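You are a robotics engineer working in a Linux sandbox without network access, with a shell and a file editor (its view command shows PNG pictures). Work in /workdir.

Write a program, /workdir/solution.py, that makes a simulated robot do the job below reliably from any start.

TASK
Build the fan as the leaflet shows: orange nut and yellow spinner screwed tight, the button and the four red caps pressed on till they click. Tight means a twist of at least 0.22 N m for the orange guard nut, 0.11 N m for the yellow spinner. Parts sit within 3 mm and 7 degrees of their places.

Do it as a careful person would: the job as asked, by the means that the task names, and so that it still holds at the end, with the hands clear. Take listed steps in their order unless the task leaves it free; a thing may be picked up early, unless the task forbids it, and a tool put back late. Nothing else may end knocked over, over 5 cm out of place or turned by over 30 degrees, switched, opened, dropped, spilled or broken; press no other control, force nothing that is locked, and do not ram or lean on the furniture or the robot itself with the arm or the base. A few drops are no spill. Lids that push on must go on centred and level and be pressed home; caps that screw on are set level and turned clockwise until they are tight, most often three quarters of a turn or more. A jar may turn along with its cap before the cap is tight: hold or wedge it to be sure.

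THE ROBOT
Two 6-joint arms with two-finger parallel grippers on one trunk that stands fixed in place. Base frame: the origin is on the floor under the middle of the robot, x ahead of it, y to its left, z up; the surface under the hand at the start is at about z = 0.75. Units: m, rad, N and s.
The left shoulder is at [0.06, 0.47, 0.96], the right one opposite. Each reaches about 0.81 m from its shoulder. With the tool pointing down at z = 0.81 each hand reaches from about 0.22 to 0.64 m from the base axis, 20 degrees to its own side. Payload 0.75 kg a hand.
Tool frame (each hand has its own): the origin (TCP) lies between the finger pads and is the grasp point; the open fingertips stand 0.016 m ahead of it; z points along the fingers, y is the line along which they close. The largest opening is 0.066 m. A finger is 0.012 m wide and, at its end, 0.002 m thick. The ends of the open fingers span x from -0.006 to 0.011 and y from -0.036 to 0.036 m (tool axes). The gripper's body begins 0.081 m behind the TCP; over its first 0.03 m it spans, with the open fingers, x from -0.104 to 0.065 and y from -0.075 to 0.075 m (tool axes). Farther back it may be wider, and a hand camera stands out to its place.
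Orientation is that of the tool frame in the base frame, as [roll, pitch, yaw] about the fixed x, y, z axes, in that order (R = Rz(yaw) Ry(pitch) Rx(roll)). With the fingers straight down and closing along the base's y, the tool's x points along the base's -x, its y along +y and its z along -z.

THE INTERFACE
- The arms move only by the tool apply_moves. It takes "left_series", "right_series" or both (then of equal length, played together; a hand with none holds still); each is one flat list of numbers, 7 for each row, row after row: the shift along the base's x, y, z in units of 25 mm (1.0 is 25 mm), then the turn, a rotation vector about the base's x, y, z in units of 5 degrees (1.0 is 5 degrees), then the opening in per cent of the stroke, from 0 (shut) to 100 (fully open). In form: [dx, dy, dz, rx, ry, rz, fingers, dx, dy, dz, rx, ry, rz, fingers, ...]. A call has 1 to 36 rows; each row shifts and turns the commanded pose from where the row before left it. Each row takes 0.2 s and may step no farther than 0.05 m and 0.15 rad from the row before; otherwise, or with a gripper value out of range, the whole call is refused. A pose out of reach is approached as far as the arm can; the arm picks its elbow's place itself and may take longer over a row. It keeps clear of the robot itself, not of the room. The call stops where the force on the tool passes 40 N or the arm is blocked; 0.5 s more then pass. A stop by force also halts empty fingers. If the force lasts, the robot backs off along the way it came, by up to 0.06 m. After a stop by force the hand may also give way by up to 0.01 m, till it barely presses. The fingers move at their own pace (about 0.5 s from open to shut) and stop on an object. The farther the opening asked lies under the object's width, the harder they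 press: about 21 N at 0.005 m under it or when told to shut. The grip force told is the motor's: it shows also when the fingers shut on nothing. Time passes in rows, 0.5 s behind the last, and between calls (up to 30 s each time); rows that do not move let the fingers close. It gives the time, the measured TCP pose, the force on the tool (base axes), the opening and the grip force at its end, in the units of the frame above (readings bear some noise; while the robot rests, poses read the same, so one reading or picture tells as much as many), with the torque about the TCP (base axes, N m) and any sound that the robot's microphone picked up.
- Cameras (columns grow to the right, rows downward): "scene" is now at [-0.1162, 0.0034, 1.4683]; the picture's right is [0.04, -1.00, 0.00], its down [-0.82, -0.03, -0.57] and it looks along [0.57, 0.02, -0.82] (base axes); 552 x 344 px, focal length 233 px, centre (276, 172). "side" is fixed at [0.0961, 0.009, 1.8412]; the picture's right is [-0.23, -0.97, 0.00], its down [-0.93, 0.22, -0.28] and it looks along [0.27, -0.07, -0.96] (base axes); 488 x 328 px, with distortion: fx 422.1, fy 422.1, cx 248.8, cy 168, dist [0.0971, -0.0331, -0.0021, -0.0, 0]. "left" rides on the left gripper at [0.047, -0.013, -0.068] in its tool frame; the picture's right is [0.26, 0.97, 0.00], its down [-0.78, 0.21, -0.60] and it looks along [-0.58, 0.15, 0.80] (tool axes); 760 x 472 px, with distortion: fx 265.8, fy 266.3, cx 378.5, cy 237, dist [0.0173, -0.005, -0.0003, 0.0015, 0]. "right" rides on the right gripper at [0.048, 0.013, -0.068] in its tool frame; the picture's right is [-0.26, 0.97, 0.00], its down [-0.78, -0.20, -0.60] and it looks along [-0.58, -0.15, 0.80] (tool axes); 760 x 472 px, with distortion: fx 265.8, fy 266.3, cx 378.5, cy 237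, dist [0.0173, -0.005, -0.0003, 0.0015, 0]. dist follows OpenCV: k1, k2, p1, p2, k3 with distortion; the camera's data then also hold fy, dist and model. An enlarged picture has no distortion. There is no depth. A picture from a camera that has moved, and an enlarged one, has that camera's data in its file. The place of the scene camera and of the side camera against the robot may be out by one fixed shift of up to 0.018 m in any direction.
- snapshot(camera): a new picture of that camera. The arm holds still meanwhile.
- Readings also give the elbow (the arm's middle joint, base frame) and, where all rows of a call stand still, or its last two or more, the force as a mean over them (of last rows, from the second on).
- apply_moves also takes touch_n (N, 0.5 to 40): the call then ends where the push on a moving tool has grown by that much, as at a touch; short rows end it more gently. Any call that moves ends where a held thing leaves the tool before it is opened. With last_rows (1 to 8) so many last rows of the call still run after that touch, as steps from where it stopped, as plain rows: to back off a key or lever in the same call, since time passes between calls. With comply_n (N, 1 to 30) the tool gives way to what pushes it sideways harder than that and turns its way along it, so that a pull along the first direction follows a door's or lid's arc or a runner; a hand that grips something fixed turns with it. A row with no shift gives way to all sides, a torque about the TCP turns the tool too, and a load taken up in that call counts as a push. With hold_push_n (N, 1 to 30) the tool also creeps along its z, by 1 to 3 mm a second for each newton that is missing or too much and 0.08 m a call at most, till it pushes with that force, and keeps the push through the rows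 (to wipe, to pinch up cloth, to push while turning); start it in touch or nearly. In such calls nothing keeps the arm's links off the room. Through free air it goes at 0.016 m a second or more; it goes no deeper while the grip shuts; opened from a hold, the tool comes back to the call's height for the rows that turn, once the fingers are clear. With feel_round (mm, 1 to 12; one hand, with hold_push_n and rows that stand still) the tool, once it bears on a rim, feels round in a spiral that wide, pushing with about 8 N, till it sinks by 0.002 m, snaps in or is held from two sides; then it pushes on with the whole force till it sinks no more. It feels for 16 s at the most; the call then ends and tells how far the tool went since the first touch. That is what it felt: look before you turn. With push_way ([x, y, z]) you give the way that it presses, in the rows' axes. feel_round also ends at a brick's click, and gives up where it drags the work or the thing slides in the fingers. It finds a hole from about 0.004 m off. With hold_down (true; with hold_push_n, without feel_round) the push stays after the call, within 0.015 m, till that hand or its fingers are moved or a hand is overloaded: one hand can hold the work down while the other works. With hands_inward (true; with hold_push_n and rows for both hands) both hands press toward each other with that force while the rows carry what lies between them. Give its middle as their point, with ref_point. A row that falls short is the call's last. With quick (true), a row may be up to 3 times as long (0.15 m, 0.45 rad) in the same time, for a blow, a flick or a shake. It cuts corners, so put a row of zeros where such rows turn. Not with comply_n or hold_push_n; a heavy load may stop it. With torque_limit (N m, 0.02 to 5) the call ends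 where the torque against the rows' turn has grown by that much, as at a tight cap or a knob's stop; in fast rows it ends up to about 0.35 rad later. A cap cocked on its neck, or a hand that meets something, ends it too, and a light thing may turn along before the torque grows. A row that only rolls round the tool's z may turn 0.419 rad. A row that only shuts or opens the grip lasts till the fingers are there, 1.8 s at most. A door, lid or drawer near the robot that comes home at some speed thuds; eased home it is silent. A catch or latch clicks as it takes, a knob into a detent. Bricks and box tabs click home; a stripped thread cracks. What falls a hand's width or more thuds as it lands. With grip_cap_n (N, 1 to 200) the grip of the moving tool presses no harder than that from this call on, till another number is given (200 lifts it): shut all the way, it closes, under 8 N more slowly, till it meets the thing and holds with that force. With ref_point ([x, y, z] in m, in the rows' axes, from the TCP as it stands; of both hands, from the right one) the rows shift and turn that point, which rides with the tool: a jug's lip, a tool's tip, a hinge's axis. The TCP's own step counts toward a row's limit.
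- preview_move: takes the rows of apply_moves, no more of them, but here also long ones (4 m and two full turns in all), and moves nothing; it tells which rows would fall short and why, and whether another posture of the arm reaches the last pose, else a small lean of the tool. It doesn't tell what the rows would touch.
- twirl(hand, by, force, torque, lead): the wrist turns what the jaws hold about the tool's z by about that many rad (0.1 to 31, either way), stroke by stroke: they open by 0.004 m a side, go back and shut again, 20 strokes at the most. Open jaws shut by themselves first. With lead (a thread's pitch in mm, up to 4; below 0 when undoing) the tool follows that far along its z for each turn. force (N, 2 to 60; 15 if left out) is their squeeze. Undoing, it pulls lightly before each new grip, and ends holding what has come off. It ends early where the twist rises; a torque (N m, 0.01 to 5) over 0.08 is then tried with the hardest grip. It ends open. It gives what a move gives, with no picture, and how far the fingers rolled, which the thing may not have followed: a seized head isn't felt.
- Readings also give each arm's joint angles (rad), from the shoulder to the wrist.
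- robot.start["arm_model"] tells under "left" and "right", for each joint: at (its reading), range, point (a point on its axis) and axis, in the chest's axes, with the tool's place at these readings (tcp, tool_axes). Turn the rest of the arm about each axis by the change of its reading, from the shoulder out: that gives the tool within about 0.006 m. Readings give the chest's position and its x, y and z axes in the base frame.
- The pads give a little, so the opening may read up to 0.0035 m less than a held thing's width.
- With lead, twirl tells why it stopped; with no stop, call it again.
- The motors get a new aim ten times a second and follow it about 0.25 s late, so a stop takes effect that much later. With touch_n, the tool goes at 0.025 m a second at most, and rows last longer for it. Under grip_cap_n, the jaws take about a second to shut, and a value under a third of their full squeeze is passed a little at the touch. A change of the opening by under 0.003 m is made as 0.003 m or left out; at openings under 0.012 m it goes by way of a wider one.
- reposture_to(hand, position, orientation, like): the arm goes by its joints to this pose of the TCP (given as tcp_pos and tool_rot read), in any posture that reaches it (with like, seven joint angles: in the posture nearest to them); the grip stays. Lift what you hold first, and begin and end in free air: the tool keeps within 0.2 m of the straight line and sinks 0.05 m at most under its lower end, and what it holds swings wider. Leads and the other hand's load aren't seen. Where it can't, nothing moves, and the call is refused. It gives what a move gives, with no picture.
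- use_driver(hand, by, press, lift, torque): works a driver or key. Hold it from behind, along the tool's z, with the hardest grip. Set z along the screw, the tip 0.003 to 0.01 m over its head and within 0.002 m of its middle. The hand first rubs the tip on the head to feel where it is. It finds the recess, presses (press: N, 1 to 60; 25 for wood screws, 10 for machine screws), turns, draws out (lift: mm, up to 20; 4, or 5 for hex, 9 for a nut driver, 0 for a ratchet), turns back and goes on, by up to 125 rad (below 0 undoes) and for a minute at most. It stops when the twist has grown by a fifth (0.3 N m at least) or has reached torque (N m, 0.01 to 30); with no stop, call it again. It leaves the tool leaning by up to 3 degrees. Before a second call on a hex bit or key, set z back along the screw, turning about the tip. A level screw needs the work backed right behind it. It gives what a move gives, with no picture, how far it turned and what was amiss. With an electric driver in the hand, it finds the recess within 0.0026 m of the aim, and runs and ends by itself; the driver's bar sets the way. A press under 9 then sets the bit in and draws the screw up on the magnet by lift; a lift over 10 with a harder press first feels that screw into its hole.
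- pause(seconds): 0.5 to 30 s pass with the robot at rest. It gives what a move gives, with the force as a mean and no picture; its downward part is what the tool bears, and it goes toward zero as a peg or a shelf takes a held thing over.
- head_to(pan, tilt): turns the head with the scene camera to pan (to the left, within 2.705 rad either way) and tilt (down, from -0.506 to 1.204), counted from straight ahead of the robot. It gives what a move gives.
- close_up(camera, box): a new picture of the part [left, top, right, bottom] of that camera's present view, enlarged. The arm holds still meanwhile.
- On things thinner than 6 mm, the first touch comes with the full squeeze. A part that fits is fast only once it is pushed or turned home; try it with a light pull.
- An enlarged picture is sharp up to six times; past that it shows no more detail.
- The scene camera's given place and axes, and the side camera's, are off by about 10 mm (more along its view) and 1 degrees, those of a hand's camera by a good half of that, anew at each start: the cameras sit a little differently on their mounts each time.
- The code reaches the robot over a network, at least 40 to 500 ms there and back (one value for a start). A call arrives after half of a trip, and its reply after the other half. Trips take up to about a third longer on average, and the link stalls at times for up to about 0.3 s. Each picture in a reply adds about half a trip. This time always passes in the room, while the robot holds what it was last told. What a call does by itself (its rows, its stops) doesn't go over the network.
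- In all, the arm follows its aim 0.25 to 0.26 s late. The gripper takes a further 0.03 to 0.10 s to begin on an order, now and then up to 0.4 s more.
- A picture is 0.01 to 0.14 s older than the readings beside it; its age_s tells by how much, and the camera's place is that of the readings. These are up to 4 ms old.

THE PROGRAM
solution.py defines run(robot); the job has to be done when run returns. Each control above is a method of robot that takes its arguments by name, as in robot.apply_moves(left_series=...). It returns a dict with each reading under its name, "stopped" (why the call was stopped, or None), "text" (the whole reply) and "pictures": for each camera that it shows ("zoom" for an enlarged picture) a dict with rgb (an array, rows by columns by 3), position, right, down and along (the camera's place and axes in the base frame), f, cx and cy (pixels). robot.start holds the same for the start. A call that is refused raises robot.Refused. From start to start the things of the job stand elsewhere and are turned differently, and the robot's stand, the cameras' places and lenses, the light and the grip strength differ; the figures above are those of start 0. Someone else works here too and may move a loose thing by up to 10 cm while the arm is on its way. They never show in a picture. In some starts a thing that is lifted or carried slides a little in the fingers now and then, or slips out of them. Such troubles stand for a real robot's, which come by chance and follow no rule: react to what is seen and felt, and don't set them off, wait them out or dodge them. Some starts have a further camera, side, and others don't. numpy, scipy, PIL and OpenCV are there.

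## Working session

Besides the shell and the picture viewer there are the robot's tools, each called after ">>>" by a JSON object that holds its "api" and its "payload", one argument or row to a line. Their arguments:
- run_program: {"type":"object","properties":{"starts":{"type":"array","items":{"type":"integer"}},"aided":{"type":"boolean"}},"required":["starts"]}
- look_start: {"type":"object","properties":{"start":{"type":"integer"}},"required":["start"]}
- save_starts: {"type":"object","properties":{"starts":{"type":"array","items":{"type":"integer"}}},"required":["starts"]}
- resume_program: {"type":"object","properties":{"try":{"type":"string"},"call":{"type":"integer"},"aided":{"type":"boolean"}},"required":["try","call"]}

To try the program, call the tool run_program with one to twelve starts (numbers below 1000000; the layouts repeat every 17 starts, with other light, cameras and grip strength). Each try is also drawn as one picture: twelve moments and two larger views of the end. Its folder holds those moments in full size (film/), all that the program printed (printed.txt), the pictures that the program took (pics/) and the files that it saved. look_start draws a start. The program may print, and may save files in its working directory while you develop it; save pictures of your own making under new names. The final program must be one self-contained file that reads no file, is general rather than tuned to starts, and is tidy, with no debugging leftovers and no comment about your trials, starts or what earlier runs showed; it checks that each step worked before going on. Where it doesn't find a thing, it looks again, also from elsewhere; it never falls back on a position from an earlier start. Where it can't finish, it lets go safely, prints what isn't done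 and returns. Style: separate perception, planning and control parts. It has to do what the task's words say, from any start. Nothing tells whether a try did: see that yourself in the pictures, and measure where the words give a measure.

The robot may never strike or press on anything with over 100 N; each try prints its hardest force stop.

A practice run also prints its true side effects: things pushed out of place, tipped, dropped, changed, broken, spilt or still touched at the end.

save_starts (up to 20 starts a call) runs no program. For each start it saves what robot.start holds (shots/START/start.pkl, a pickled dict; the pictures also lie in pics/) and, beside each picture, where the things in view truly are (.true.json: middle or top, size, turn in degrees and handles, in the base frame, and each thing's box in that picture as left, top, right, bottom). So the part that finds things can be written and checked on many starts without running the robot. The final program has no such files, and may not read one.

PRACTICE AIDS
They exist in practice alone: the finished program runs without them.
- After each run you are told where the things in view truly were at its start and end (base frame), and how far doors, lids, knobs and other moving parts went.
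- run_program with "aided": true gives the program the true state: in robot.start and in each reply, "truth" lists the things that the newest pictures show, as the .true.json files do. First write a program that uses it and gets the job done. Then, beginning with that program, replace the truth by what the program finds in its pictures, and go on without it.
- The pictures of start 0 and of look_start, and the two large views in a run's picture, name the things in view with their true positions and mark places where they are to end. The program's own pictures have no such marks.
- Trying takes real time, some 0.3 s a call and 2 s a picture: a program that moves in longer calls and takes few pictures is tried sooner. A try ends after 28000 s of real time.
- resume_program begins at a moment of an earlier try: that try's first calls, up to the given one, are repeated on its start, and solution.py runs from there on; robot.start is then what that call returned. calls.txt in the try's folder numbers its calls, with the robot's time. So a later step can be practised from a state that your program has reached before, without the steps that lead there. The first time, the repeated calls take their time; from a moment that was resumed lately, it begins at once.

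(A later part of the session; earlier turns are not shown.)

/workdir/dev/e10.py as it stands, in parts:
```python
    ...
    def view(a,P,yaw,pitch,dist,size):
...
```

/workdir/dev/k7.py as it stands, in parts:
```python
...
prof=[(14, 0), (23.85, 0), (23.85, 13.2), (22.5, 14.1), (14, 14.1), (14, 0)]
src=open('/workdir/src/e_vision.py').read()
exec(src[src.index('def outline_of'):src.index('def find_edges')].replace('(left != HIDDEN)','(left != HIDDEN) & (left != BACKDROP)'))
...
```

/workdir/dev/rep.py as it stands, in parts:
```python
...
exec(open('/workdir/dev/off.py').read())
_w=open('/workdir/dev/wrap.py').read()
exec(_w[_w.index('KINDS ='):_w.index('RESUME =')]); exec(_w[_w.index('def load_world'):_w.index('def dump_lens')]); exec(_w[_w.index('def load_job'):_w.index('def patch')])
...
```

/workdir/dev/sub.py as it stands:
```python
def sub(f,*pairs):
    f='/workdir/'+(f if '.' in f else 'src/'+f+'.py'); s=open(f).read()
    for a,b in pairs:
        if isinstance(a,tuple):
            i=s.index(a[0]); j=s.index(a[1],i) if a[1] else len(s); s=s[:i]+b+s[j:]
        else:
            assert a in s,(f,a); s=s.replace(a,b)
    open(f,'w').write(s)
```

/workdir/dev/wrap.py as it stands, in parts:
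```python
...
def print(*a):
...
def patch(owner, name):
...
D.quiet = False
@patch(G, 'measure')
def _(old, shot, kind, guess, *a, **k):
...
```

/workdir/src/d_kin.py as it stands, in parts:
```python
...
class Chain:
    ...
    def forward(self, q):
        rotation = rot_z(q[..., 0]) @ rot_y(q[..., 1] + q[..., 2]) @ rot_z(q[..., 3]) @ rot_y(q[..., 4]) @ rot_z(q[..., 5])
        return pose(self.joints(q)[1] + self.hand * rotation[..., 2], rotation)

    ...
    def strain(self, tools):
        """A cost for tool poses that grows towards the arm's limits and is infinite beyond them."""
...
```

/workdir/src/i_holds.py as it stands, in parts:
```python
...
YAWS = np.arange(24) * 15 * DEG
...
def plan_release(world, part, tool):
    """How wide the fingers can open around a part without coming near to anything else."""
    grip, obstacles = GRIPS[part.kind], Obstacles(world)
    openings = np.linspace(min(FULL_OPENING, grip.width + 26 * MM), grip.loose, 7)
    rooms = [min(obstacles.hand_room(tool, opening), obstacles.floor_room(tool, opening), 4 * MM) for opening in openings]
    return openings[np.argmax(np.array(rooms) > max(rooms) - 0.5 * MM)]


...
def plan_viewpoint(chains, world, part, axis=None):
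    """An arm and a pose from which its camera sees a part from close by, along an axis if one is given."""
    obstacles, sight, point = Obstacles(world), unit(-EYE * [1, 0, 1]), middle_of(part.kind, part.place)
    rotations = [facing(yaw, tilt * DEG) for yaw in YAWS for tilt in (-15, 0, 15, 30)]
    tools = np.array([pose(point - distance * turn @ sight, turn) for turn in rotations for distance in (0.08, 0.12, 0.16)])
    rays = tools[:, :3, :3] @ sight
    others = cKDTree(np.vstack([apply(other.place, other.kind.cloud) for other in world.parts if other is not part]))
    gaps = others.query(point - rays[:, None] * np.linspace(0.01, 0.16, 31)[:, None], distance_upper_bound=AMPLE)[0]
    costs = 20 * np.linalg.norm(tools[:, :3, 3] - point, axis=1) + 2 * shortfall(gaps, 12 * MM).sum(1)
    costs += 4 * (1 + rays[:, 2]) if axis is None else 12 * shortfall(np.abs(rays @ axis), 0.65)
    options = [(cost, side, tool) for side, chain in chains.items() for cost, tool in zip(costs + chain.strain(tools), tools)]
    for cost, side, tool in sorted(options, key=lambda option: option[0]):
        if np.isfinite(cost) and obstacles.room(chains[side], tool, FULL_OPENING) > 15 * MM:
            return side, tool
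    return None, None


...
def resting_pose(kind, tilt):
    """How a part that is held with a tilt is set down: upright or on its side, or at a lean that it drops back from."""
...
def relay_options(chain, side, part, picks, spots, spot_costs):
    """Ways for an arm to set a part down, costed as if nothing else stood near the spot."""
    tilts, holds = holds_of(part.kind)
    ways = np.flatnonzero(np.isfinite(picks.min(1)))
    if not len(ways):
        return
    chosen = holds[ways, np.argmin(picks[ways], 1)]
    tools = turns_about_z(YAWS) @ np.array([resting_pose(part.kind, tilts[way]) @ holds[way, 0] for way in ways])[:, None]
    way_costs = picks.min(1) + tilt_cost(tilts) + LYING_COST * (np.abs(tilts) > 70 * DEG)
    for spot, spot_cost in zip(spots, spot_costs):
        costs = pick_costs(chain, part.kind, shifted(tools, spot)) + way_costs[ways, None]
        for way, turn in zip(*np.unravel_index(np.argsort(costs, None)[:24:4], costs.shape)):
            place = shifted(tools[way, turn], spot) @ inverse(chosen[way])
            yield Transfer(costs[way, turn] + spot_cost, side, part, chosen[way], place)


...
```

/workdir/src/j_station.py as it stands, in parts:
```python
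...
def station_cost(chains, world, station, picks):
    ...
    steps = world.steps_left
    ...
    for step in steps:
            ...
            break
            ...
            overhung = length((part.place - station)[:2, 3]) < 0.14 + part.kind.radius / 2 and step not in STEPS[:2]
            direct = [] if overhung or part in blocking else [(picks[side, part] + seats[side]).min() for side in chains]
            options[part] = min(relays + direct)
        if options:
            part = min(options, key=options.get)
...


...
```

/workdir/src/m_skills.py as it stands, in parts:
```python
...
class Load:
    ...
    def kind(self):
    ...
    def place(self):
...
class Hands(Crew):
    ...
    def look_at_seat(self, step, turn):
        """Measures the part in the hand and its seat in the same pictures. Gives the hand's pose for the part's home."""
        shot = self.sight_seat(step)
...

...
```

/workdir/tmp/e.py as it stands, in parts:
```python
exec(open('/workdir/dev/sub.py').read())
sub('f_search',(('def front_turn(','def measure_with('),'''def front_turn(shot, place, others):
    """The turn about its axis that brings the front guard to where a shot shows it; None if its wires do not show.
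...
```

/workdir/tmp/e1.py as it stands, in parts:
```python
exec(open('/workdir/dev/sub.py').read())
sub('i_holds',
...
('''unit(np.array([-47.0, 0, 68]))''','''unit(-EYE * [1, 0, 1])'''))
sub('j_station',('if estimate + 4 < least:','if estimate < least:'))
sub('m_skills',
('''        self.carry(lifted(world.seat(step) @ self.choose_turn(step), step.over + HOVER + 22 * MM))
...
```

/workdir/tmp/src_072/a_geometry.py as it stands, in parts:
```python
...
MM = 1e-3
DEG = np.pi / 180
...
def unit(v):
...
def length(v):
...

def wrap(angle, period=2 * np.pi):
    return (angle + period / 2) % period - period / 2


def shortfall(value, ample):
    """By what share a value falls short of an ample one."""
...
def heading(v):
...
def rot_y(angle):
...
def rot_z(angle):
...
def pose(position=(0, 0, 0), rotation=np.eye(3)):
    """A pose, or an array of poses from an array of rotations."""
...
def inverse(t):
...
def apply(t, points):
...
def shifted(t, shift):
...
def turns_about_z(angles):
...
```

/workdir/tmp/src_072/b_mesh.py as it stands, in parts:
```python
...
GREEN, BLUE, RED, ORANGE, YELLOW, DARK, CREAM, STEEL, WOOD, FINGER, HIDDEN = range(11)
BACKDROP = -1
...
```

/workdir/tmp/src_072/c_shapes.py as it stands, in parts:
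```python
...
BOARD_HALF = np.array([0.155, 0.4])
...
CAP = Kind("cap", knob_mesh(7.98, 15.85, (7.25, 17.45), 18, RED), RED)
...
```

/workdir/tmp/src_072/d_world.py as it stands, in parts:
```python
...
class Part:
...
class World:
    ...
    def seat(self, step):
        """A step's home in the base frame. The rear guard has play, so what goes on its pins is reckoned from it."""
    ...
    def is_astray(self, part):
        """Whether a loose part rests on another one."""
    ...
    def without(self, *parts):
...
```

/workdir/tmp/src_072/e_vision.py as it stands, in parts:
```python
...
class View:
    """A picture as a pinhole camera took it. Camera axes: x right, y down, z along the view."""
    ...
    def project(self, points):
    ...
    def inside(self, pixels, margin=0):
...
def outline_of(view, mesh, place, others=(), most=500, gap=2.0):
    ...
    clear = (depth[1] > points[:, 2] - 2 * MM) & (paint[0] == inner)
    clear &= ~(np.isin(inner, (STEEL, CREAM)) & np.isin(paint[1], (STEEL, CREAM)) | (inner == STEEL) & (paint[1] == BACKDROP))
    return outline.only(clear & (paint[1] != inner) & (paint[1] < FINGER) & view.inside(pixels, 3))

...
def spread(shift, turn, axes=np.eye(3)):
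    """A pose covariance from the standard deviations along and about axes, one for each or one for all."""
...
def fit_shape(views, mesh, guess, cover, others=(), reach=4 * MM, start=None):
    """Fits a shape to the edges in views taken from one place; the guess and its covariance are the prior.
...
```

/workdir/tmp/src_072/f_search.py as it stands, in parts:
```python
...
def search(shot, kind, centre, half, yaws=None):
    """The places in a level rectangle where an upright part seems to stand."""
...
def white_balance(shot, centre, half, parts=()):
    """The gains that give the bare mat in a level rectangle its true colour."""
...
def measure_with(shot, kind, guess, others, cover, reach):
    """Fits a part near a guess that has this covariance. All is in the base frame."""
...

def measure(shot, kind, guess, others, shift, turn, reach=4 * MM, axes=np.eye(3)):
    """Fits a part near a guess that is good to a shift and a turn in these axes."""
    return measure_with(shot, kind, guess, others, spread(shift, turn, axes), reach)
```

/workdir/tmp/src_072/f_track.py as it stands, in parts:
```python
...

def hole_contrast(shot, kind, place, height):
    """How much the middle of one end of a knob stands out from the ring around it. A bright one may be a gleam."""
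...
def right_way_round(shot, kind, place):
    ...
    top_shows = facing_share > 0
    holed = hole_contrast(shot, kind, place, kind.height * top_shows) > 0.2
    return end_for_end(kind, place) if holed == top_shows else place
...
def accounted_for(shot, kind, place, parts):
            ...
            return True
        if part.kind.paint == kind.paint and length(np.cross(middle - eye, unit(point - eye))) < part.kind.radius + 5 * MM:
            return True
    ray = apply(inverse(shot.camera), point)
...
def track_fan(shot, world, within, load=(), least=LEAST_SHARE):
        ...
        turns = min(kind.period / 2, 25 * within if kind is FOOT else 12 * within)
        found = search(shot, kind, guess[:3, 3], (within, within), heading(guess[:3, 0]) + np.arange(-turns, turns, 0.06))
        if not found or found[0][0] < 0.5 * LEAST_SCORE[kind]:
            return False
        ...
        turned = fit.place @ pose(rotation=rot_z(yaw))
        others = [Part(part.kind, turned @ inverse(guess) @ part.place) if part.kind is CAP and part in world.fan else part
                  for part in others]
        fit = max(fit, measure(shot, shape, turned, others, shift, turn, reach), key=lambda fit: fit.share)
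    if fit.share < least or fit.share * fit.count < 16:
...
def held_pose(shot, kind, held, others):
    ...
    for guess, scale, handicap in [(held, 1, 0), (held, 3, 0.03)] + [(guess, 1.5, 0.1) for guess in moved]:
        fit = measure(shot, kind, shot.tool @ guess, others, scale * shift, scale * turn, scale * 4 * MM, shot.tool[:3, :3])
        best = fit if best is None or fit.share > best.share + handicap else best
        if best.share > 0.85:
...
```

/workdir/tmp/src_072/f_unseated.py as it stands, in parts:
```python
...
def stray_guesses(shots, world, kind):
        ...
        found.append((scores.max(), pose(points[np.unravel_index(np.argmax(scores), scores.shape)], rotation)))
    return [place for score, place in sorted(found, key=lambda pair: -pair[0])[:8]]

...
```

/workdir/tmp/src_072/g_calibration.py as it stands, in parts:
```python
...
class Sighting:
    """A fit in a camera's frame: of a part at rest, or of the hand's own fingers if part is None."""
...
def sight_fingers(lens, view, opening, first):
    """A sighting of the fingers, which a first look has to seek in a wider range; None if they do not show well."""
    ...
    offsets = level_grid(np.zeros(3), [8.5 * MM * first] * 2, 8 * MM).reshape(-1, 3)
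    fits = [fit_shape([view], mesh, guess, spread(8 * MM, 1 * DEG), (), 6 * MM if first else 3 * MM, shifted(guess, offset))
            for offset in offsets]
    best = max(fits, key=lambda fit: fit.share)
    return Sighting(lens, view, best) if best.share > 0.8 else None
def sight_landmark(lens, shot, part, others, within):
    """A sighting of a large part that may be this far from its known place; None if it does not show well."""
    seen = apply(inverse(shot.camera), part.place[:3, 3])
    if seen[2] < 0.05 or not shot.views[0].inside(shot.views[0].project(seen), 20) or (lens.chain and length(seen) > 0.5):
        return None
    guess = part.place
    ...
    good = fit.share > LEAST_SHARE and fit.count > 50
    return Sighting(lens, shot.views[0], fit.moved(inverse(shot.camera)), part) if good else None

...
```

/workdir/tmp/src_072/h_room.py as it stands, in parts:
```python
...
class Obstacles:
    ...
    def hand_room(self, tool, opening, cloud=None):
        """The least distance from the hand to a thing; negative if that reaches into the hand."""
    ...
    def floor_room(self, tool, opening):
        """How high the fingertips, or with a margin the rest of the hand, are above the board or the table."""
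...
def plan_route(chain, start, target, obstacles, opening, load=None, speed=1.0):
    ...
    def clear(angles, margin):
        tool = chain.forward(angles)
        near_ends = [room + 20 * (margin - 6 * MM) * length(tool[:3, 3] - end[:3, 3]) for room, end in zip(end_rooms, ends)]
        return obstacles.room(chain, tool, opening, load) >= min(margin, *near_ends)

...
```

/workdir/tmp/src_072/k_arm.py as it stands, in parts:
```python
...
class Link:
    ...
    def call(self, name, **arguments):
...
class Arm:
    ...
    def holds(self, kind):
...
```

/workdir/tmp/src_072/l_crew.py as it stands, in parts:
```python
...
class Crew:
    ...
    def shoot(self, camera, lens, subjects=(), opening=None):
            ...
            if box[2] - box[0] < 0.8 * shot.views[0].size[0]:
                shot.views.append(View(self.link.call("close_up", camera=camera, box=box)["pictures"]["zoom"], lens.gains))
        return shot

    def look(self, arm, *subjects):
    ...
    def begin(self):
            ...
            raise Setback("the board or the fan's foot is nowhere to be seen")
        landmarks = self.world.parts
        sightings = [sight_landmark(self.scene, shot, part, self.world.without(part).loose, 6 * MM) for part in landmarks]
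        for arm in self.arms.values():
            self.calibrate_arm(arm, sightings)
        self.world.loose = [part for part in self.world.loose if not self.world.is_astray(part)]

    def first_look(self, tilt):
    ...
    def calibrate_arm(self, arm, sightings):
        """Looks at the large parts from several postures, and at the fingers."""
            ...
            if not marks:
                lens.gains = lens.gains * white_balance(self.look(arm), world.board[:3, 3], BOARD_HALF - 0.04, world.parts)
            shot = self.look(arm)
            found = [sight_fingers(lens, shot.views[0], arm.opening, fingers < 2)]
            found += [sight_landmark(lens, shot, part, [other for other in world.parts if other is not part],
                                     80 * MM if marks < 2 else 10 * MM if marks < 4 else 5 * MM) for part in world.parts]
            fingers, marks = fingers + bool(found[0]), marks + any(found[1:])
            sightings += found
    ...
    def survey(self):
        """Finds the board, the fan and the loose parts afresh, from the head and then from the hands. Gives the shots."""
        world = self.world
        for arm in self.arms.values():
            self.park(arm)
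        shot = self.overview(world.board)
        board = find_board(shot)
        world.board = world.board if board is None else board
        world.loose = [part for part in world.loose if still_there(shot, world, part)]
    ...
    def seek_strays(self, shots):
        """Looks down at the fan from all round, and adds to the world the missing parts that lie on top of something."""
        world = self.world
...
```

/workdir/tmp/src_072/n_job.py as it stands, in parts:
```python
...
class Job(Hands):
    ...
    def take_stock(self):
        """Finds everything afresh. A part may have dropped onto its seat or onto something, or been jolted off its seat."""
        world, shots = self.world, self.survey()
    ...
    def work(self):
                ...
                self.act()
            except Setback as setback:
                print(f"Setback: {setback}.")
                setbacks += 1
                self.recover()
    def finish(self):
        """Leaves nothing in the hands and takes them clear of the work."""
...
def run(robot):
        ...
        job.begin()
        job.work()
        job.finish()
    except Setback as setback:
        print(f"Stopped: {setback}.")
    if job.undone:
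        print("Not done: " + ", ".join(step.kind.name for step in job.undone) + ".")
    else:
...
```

```bash
cd /workdir; grep -n "wrap(" src/* dev/*.py | head -3; cat > tmp/e2.py <<'E'
exec(open('/workdir/dev/sub.py').read())
sub('a_geometry',('''def wrap(angle, period=2 * np.pi):
    return (angle + period / 2) % period - period / 2


''',''))
sub('d_kin',('''        rotation = rot_z(q[..., 0]) @ rot_y(q[..., 1] + q[..., 2]) @ rot_z(q[..., 3]) @ rot_y(q[..., 4]) @ rot_z(q[..., 5])
''','''        forearm = rot_z(q[..., 0]) @ rot_y(q[..., 1] + q[..., 2])
        rotation = forearm @ rot_z(q[..., 3]) @ rot_y(q[..., 4]) @ rot_z(q[..., 5])
'''))
sub('e_vision',('''    clear &= ~(np.isin(inner, (STEEL, CREAM)) & np.isin(paint[1], (STEEL, CREAM)) | (inner == STEEL) & (paint[1] == BACKDROP))
''','''    clear &= ~(np.isin(inner, (STEEL, CREAM)) & np.isin(paint[1], (STEEL, CREAM)))
    clear &= ~((inner == STEEL) & (paint[1] == BACKDROP))
'''))
sub('f_track',
('''        if part.kind.paint == kind.paint and length(np.cross(middle - eye, unit(point - eye))) < part.kind.radius + 5 * MM:
''','''        aside = length(np.cross(middle - eye, unit(point - eye)))
        if part.kind.paint == kind.paint and aside < part.kind.radius + 5 * MM:
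'''),
('''        found = search(shot, kind, guess[:3, 3], (within, within), heading(guess[:3, 0]) + np.arange(-turns, turns, 0.06))
''','''        yaws = heading(guess[:3, 0]) + np.arange(-turns, turns, 0.06)
        found = search(shot, kind, guess[:3, 3], (within, within), yaws)
'''),
('''        others = [Part(part.kind, turned @ inverse(guess) @ part.place) if part.kind is CAP and part in world.fan else part
                  for part in others]
''','''        caps = [part for part in world.fan if part.kind is CAP]
        others = [Part(CAP, turned @ inverse(guess) @ part.place) if part in caps else part for part in others]
'''),
('''        fit = measure(shot, kind, shot.tool @ guess, others, scale * shift, scale * turn, scale * 4 * MM, shot.tool[:3, :3])
''','''        cover = spread(scale * shift, scale * turn, shot.tool[:3, :3])
        fit = measure_with(shot, kind, shot.tool @ guess, others, cover, scale * 4 * MM)
'''),
('def hole_contrast(shot, kind, place, height):','def hole_contrast(shot, place, height):'),
('hole_contrast(shot, kind, place, kind.height * top_shows)','hole_contrast(shot, place, kind.height * top_shows)'))
sub('f_search',('''def measure(shot, kind, guess, others, shift, turn, reach=4 * MM, axes=np.eye(3)):
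    """Fits a part near a guess that is good to a shift and a turn in these axes."""
    return measure_with(shot, kind, guess, others, spread(shift, turn, axes), reach)''','''def measure(shot, kind, guess, others, shift, turn, reach=4 * MM):
    """Fits a part near a guess that is good to a shift and a turn."""
    return measure_with(shot, kind, guess, others, spread(shift, turn), reach)'''))
sub('f_unseated',('for score, place in sorted(found','for _, place in sorted(found'))
sub('g_calibration',
('''    fits = [fit_shape([view], mesh, guess, spread(8 * MM, 1 * DEG), (), 6 * MM if first else 3 * MM, shifted(guess, offset))
            for offset in offsets]
''','''    cover, reach = spread(8 * MM, 1 * DEG), 6 * MM if first else 3 * MM
    fits = [fit_shape([view], mesh, guess, cover, (), reach, shifted(guess, offset)) for offset in offsets]
'''),
('''    seen = apply(inverse(shot.camera), part.place[:3, 3])
    if seen[2] < 0.05 or not shot.views[0].inside(shot.views[0].project(seen), 20) or (lens.chain and length(seen) > 0.5):
''','''    seen, view = apply(inverse(shot.camera), part.place[:3, 3]), shot.views[0]
    if seen[2] < 0.05 or not view.inside(view.project(seen), 20) or (lens.chain and length(seen) > 0.5):
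'''),('Sighting(lens, shot.views[0], fit.moved','Sighting(lens, view, fit.moved'))
sub('h_room',('''        near_ends = [room + 20 * (margin - 6 * MM) * length(tool[:3, 3] - end[:3, 3]) for room, end in zip(end_rooms, ends)]
''','''        near_ends = [room + 20 * (margin - 6 * MM) * length((tool - end)[:3, 3]) for room, end in zip(end_rooms, ends)]
'''))
sub('i_holds',
('''    rooms = [min(obstacles.hand_room(tool, opening), obstacles.floor_room(tool, opening), 4 * MM) for opening in openings]
''','''    rooms = [min(obstacles.hand_room(tool, width), obstacles.floor_room(tool, width), 4 * MM) for width in openings]
'''),
('''    tools = np.array([pose(point - distance * turn @ sight, turn) for turn in rotations for distance in (0.08, 0.12, 0.16)])
''','''    tools = np.array([pose(point - away * turn @ sight, turn) for turn in rotations for away in (0.08, 0.12, 0.16)])
'''),
('''    options = [(cost, side, tool) for side, chain in chains.items() for cost, tool in zip(costs + chain.strain(tools), tools)]
''','''    options = [(cost, side, tool) for side, chain in chains.items()
               for cost, tool in zip(costs + chain.strain(tools), tools)]
'''),
('''    tools = turns_about_z(YAWS) @ np.array([resting_pose(part.kind, tilts[way]) @ holds[way, 0] for way in ways])[:, None]
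''','''    resting = np.array([resting_pose(part.kind, tilts[way]) @ holds[way, 0] for way in ways])
    tools = turns_about_z(YAWS) @ resting[:, None]
'''))
sub('j_station',('''            direct = [] if overhung or part in blocking else [(picks[side, part] + seats[side]).min() for side in chains]
            options[part] = min(relays + direct)
''','''            direct = [(picks[side, part] + seats[side]).min() for side in chains]
            options[part] = min(relays if overhung or part in blocking else relays + direct)
'''))
sub('l_crew',
('''                shot.views.append(View(self.link.call("close_up", camera=camera, box=box)["pictures"]["zoom"], lens.gains))
''','''                picture = self.link.call("close_up", camera=camera, box=box)["pictures"]["zoom"]
                shot.views.append(View(picture, lens.gains))
'''),
('''        landmarks = self.world.parts
        sightings = [sight_landmark(self.scene, shot, part, self.world.without(part).loose, 6 * MM) for part in landmarks]
        for arm in self.arms.values():
            self.calibrate_arm(arm, sightings)
        self.world.loose = [part for part in self.world.loose if not self.world.is_astray(part)]
''','''        world = self.world
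        sightings = [sight_landmark(self.scene, shot, part, world.without(part).loose, 6 * MM) for part in world.parts]
        for arm in self.arms.values():
            self.calibrate_arm(arm, sightings)
        world.loose = [part for part in world.loose if not world.is_astray(part)]
'''),
('''                lens.gains = lens.gains * white_balance(self.look(arm), world.board[:3, 3], BOARD_HALF - 0.04, world.parts)
            shot = self.look(arm)
            found = [sight_fingers(lens, shot.views[0], arm.opening, fingers < 2)]
            found += [sight_landmark(lens, shot, part, [other for other in world.parts if other is not part],
                                     80 * MM if marks < 2 else 10 * MM if marks < 4 else 5 * MM) for part in world.parts]
''','''                gains = white_balance(self.look(arm), world.board[:3, 3], BOARD_HALF - 0.04, world.parts)
                lens.gains = lens.gains * gains
            shot, within = self.look(arm), 80 * MM if marks < 2 else 10 * MM if marks < 4 else 5 * MM
            found = [sight_fingers(lens, shot.views[0], arm.opening, fingers < 2)]
            found += [sight_landmark(lens, shot, part, [other for other in world.parts if other is not part], within)
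                      for part in world.parts]
'''),
('"""Finds the board, the fan and the loose parts afresh, from the head and then from the hands. Gives the shots."""','"""Finds the board, the fan and the loose parts afresh, from the head and from the hands. Gives the shots."""'),
('"""Looks down at the fan from all round, and adds to the world the missing parts that lie on top of something."""','"""Looks down at the fan from all round, and adds the missing parts that lie on top of something."""'))
sub('m_skills',('"""Measures the part in the hand and its seat in the same pictures. Gives the hand\'s pose for the part\'s home."""','"""Measures the part in the hand and its seat together. Gives the hand\'s pose for the part\'s home."""'))
sub('n_job',('"""Finds everything afresh. A part may have dropped onto its seat or onto something, or been jolted off its seat."""','"""Finds everything afresh. A part may have dropped onto its seat or onto something, or been jolted off it."""'))
sub('dev/wrap.py',("@patch(G, 'measure')","@patch(G, 'measure_with')"))
E
python tmp/e2.py; python dev/lint.py; grep -n "measure(" src/* | grep -v "def " | awk -F'measure' '{print $1 $2}' | cut -c1-150; cat tmp/plan_d?.txt
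```

```text
src/a_geometry.py:35:def wrap(angle, period=2 * np.pi):
dev/h0.py:58:    G=S@inverse(H); d=wrap(yaw-heading(np.cross(G[:3,1],UP)))
dev/h0.py:92:        t=by*i/n; Rr=rot_z(-t)@T[:3,:3]; q2=a.chain.solve(pose(P-UP*lead*t/2/np.pi-Rr@pt,Rr)); q2[5]=q[5]+wrap(q2[5]-q[5]); q=q2; path.append(q)
unused def run
src/f_track.py:59:        fit = (shot, kind, guess, others, np.array([5, 5, 1]) * MM, turn, 5 * MM)
src/f_track.py:92:    return (shot, kind, place, others, shift, turn, 7 * MM)
src/f_track.py:106:        fits.append((shot, kind, part.place, others, 4 * MM, 5 * DEG, 6 * MM))
src/f_track.py:124:    fit = (shot, part.kind, part.place, world.without(part).parts, 1.5 * MM, 1 * DEG, 4 * MM)
src/f_track.py:192:    fit = (shot, shape, guess, others, shift, turn, reach)
src/f_track.py:198:        fit = max(fit, (shot, shape, turned, others, shift, turn, reach), key=lambda fit: fit.share)
src/f_track.py:219:        fit = (shot, step.kind, guess, world.parts, scale * shift, scale * turn, scale * 4 * MM)
src/g_calibration.py:80:    fit = (shot, part.kind, guess, others, 20 * MM, 5 * DEG, min(within, 10 * MM))
8 56s S(458,-96 d166 a-36 L692 R546) butto:r t22 c0.6 cap:r t8 c0.6->(545,-230) spinn:r t0 c0.3->(465,-310) nut:r t22 c1.5->(625,-190) foot:l t38 c2.9->(458,-96) rear :l t28 c1.8 nut:r t22 c0.8 prope:l t38 c2.8 spinn:r t8 c0.1 front:r t8 c0.9 cap:r t0 c0.0 cap:r t-15 c0.4 cap:r t-22 c2.7 cap:r t-22 c3.5
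```

```bash
cd /workdir; cat > tmp/e3.py <<'E'
exec(open('/workdir/dev/sub.py').read())
sub('n_job',
('''            except Setback as setback:
                print(f"Setback: {setback}.")
''','''            except (Setback, ValueError) as setback:    # the latter comes of a fit or a plan that has no solution
                print(f"Setback: {setback}.")
'''),
('''        job.work()
        job.finish()
    except Setback as setback:
        print(f"Stopped: {setback}.")
''','''        job.work()
    except Setback as setback:
        print(f"Stopped: {setback}.")
    if job.world:
        job.finish()
'''))
E
python tmp/e3.py; sleep 500; cat tmp/plan_d?.txt; cat tmp/plan_b?.txt
```

```text
9 70s S(372,-85 d122 a0 L637 R496) butto:r t-8 c0.1 spinn:r t0 c0.2->(445,-260) foot:r t15 c0.4->(372,-85) rear :l t15 c0.4 nut:r t15 c0.2 prope:l t28 c1.1 spinn:r t0 c0.0 front:r t0 c0.7 cap:r t-8 c0.1 cap:r t-8 c0.1 cap:r t15 c1.0 cap:r t-8 c0.2
3 158s S(422,-58 d166 a-18 L640 R548) butto:l t-8 c0.1 spinn:r t0 c0.6->(414,-237) nut:r t28 c3.8->(594,-137) foot:l t22 c0.8->(422,-58) rear :l t15 c0.4 nut:r t15 c1.0 prope:l t28 c1.1 spinn:r t15 c0.4 front:r t8 c0.9 cap:r t0 c0.0 cap:r t0 c0.1 cap:r t-22 c2.7 cap:r t-15 c3.7
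4 161s S(387,65 d122 a-36 L521 R627) cap:l t0 c0.2->(505,210) cap:r t58 c6.6->(325,-250) spinn:l t0 c0.3->(525,290) foot:l t15 c0.3->(387,65) butto:r t22 c0.8 rear :l t0 c0.0 nut:r t22 c1.9 prope:l t0 c0.0 spinn:l t0 c0.0 front:r t28 c1.8 cap:l t8 c0.4 cap:l t28 c1.7 cap:r t-8 c0.2 cap:r t-8 c0.3
6 67s S(372,-70 d117 a0 L624 R507) butto:r t-8 c0.1 spinn:r t0 c0.6->(405,-240) foot:r t15 c0.4->(372,-70) rear :l t15 c0.2 nut:r t-8 c0.1 prope:l t22 c0.8 spinn:r t0 c0.4 front:r t0 c0.7 cap:r t0 c0.0 cap:r t-8 c0.2 cap:r t15 c1.3 cap:r t-8 c0.8
8 56s S(458,-96 d166 a-36 L692 R546) butto:r t22 c0.6 cap:r t8 c0.6->(545,-230) spinn:r t0 c0.3->(465,-310) nut:r t22 c1.5->(625,-190) foot:l t38 c2.9->(458,-96) rear :l t28 c1.8 nut:r t22 c0.8 prope:l t38 c2.8 spinn:r t8 c0.1 front:r t8 c0.9 cap:r t0 c0.0 cap:r t-15 c0.4 cap:r t-22 c2.7 cap:r t-22 c3.5
10 228s S(408,-41 d198 a-18 L618 R552) butto:l t-8 c0.1 cap:r t0 c0.4->(475,-250) spinn:r t0 c0.8->(395,-230) nut:r t33 c4.3->(475,-190) foot:l t22 c0.5->(408,-41) rear :l t8 c0.1 nut:r t-22 c0.9 prope:l t22 c0.8 spinn:r t8 c0.2 front:r t15 c0.9 cap:r t0 c0.0 cap:r t0 c0.1 cap:r t-22 c3.9 cap:r t-28 c3.8->(415,-250) cap:r t-15 c1.6
11 73s S(372,-65 d163 a0 L620 R511) cap:r t0 c0.3->(465,-250) spinn:r t-8 c0.5->(385,-310) foot:r t28 c1.4->(372,-65) butto:r t22 c1.1 rear :l t8 c0.1 nut:r t-8 c0.1 prope:l t22 c0.7 spinn:r t0 c0.1 front:r t0 c0.7 cap:r t0 c0.1 cap:r t-8 c0.1 cap:r t-8 c0.3 cap:r t-15 c3.0
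13 116s S(358,-36 d234 a36 L588 R526) butto:l t-8 c0.3 cap:l t15 c0.6->(565,280) cap:r t0 c0.9->(405,-200) foot:l t8 c0.3->(358,-36) rear :l t0 c0.0 nut:l t-28 c2.5 prope:l t15 c0.4 spinn:l t15 c0.4 front:r t8 c0.9 cap:r t-8 c0.1 cap:r t-15 c0.7 cap:l t0 c0.0 cap:r t-28 c1.5
14 96s S(358,-11 d176 a-18 L566 R547) butto:l t22 c0.8 spinn:r t0 c0.6->(365,-190) foot:l t8 c0.1->(358,-11) rear :l t0 c0.0 nut:r t22 c0.6 prope:l t8 c0.2 spinn:r t15 c0.5 front:r t8 c0.9 cap:r t-8 c0.1 cap:r t8 c0.3 cap:r t-22 c2.7 cap:r t-15 c3.6
0 154s S(358,-35 d193 a18 L587 R527) butto:r t-8 c0.2 spinn:r t0 c0.2->(465,-190) cap:r t-90 c19.4->(319,-204)L cap:r t58 c7.2->(525,-250) foot:r t28 c1.5->(358,-35) rear :l t0 c0.0 nut:r t8 c0.0 prope:l t15 c0.3 spinn:r t0 c0.0 front:r t8 c0.8 cap:r t0 c0.0 cap:r t-15 c0.7 cap:r t-15 c1.3 cap:r t-8 c0.2
1 59s S(408,85 d141 a-18 L519 R655) cap:l t-58 c7.9->(375,520) foot:l t15 c0.3->(408,85) butto:l t-22 c2.2 nut:l t-33 c5.5->(575,260) rear :l t0 c0.0 nut:l t0 c0.0 prope:l t0 c0.0 spinn:r t28 c1.4 front:r t33 c2.5 cap:l t-8 c0.2 cap:l t28 c2.5 cap:r t8 c0.2 cap:r t-28 c1.7
2 98s S(408,-66 d261 a36 L639 R533) butto:l t-22 c1.1 cap:l t0 c0.6->(595,300) cap:r t0 c2.2->(455,-200) spinn:l t15 c2.0->(535,280) nut:l t33 c4.6->(395,520) foot:l t22 c0.8->(408,-66) rear :l t15 c0.4 nut:l t-22 c1.2 prope:l t28 c1.1 spinn:l t28 c1.1 front:r t8 c0.9 cap:r t0 c0.4 cap:r t-15 c1.0 cap:l t15 c0.2 cap:r t-28 c1.4
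3 59s S(422,-58 d166 a-18 L640 R548) butto:l t-8 c0.1 spinn:r t0 c0.5->(414,-237) nut:r t28 c3.8->(594,-137) foot:l t22 c0.8->(422,-58) rear :l t15 c0.4 nut:r t15 c1.0 prope:l t28 c1.1 spinn:r t-8 c0.3 front:r t8 c0.9 cap:r t0 c0.0 cap:r t0 c0.1 cap:r t-22 c2.7 cap:r t-15 c3.7
4 104s S(387,65 d122 a-36 L521 R627) cap:l t0 c0.2->(505,210) cap:r t58 c6.6->(325,-250) spinn:l t0 c0.3->(525,290) foot:l t15 c0.3->(387,65) butto:r t22 c0.8 rear :l t0 c0.0 nut:r t22 c1.9 prope:l t0 c0.0 spinn:l t0 c0.0 front:r t28 c1.8 cap:l t8 c0.4 cap:l t28 c1.7 cap:r t-8 c0.2 cap:r t-8 c0.3
5 72s S(458,-106 d183 a18 L700 R539) butto:r t22 c0.7 cap:r t0 c1.6->(425,-260) spinn:r t15 c1.7->(485,-300) front:r t8 c0.9->(645,-400) nut:r t38 c4.3->(605,-240) foot:l t38 c2.6->(458,-106) rear :l t33 c2.2 nut:r t8 c0.0 prope:l t38 c3.2 spinn:r t0 c0.1 front:r t8 c0.7 cap:r t0 c0.0 cap:r t-15 c0.9 cap:r t-22 c2.5 cap:r t-22 c1.1
6 68s S(372,-70 d117 a0 L624 R507) butto:r t-8 c0.1 spinn:r t0 c0.4->(385,-240) foot:r t15 c0.4->(372,-70) rear :l t15 c0.2 nut:r t-8 c0.1 prope:l t22 c0.8 spinn:r t-8 c0.2 front:r t0 c0.7 cap:r t0 c0.0 cap:r t-8 c0.2 cap:r t15 c1.3 cap:r t-8 c0.8
7 239s S(408,-41 d148 a0 L618 R553) cap:r t90 c18.0->(447,-186)L cap:r t0 c0.5->(395,-230) butto:r t15 c1.2->(515,-150) spinn:r t0 c1.2->(495,-210) nut:r t28 c5.3->(595,-90) foot:l t22 c0.6->(408,-41) butto:r t22 c0.7 rear :l t8 c0.1 nut:r t-22 c2.6 prope:l t22 c0.7 spinn:r t-8 c0.3 front:r t15 c1.0 cap:r t-22 c3.3 cap:r t-15 c1.2 cap:r t0 c0.2 cap:r t58 c5.8->(435,-230) cap:r t0 c0.1
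8 41s S(458,-96 d166 a18 L692 R546) butto:r t22 c0.6 cap:r t8 c0.5->(545,-230) spinn:r t0 c0.3->(465,-310) nut:r t22 c2.1->(485,-250) foot:l t38 c3.2->(458,-96) rear :l t28 c1.9 nut:r t-15 c0.5 prope:l t38 c2.8 spinn:r t8 c0.1 front:r t8 c1.0 cap:r t0 c0.0 cap:r t-15 c1.2 cap:r t-22 c2.8 cap:r t-33 c2.7
9 59s S(445,-115 d86 a-18 L701 R523) butto:r t-8 c0.1 nut:r t15 c0.7->(405,-300) foot:r t15 c0.4->(445,-115) rear :l t33 c2.2 nut:r t0 c0.1 prope:r t28 c1.2 spinn:r t28 c1.5 front:r t0 c0.8 cap:r t-8 c0.1 cap:r t-8 c0.1 cap:r t-15 c1.5 cap:r t-8 c0.3
10 163s S(408,-71 d222 a18 L643 R529) butto:l t-8 c0.1 cap:r t0 c0.4->(475,-250) cap:r t0 c1.0->(415,-230) cap:r t0 c1.4->(455,-210) spinn:r t0 c1.2->(375,-250) foot:l t22 c0.8->(408,-71) nut:r t33 c3.9->(415,90) rear :l t-15 c0.5 nut:l t-22 c1.5 prope:l t28 c1.2 spinn:r t-8 c0.3 front:r t15 c0.9 cap:r t0 c0.0 cap:r t-8 c0.4 cap:r t-15 c2.2 cap:r t-22 c0.9
11 66s S(372,-65 d163 a0 L620 R511) cap:r t0 c0.3->(465,-250) spinn:r t-8 c0.5->(385,-310) foot:r t28 c1.4->(372,-65) butto:r t22 c1.1 rear :l t8 c0.1 nut:r t-8 c0.1 prope:l t22 c0.7 spinn:r t-8 c0.1 front:r t0 c0.7 cap:r t0 c0.1 cap:r t-8 c0.1 cap:r t-8 c0.3 cap:r t-15 c3.0
12 63s S(372,54 d223 a-18 L520 R610) butto:l t-8 c0.2 cap:l t0 c0.3->(505,300) spinn:l t8 c0.6->(565,320) foot:l t15 c0.3->(373,54) rear :l t0 c0.0 nut:r t-28 c2.6 prope:l t0 c0.1 spinn:l t0 c0.0 front:r t22 c1.6 cap:r t0 c0.0 cap:r t-15 c0.4 cap:l t8 c0.1 cap:r t-22 c3.5->(325,-140) cap:l t33 c2.5
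13 77s S(358,-36 d234 a-18 L588 R526) butto:l t-8 c0.3 cap:l t15 c0.5->(565,280) cap:r t0 c1.3->(405,-200) nut:l t28 c3.1->(345,520) foot:l t15 c0.3->(358,-36) rear :l t0 c0.0 nut:l t15 c0.4 prope:l t15 c0.4 spinn:l t15 c0.4 front:r t8 c0.9 cap:r t-8 c0.1 cap:r t-15 c0.6 cap:r t-22 c3.5 cap:l t0 c0.0
14 85s S(358,-11 d176 a-18 L566 R547) butto:l t22 c0.8 spinn:r t0 c0.5->(385,-190) foot:l t8 c0.1->(358,-11) rear :l t0 c0.0 nut:r t22 c0.6 prope:l t8 c0.2 spinn:r t-8 c0.3 front:r t8 c0.9 cap:r t-8 c0.1 cap:r t8 c0.3 cap:r t-22 c2.7 cap:r t-15 c3.6
15 96s S(372,-76 d177 a0 L629 R503) butto:r t15 c0.5 cap:r t0 c1.4->(385,-220) spinn:r t-8 c0.7->(325,-260) foot:l t22 c0.6->(372,-76) rear :l t-8 c0.3 nut:r t-22 c1.0 prope:l t22 c1.0 spinn:r t-8 c0.1 front:r t0 c0.7 cap:r t0 c0.1 cap:r t-8 c0.3 cap:l t-28 c2.6 cap:r t-22 c1.4
16 110s S(387,-96 d145 a0 L653 R497) butto:l t15 c0.2 cap:l t0 c0.3->(505,150) spinn:r t-8 c0.3->(365,-350) foot:r t22 c1.0->(387,-96) rear :l t22 c0.7 nut:r t22 c1.1 prope:l t28 c1.4 spinn:r t-8 c0.1 front:r t0 c0.7 cap:r t-8 c0.1 cap:r t0 c0.3 cap:l t-33 c3.7 cap:r t-33 c2.6
```

```bash
cd /workdir; pkill -f plan1.py; python dev/build.py 'stop=D.setbacks>=8 or len(D.states)>60'
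```

```text
3166 lines
```

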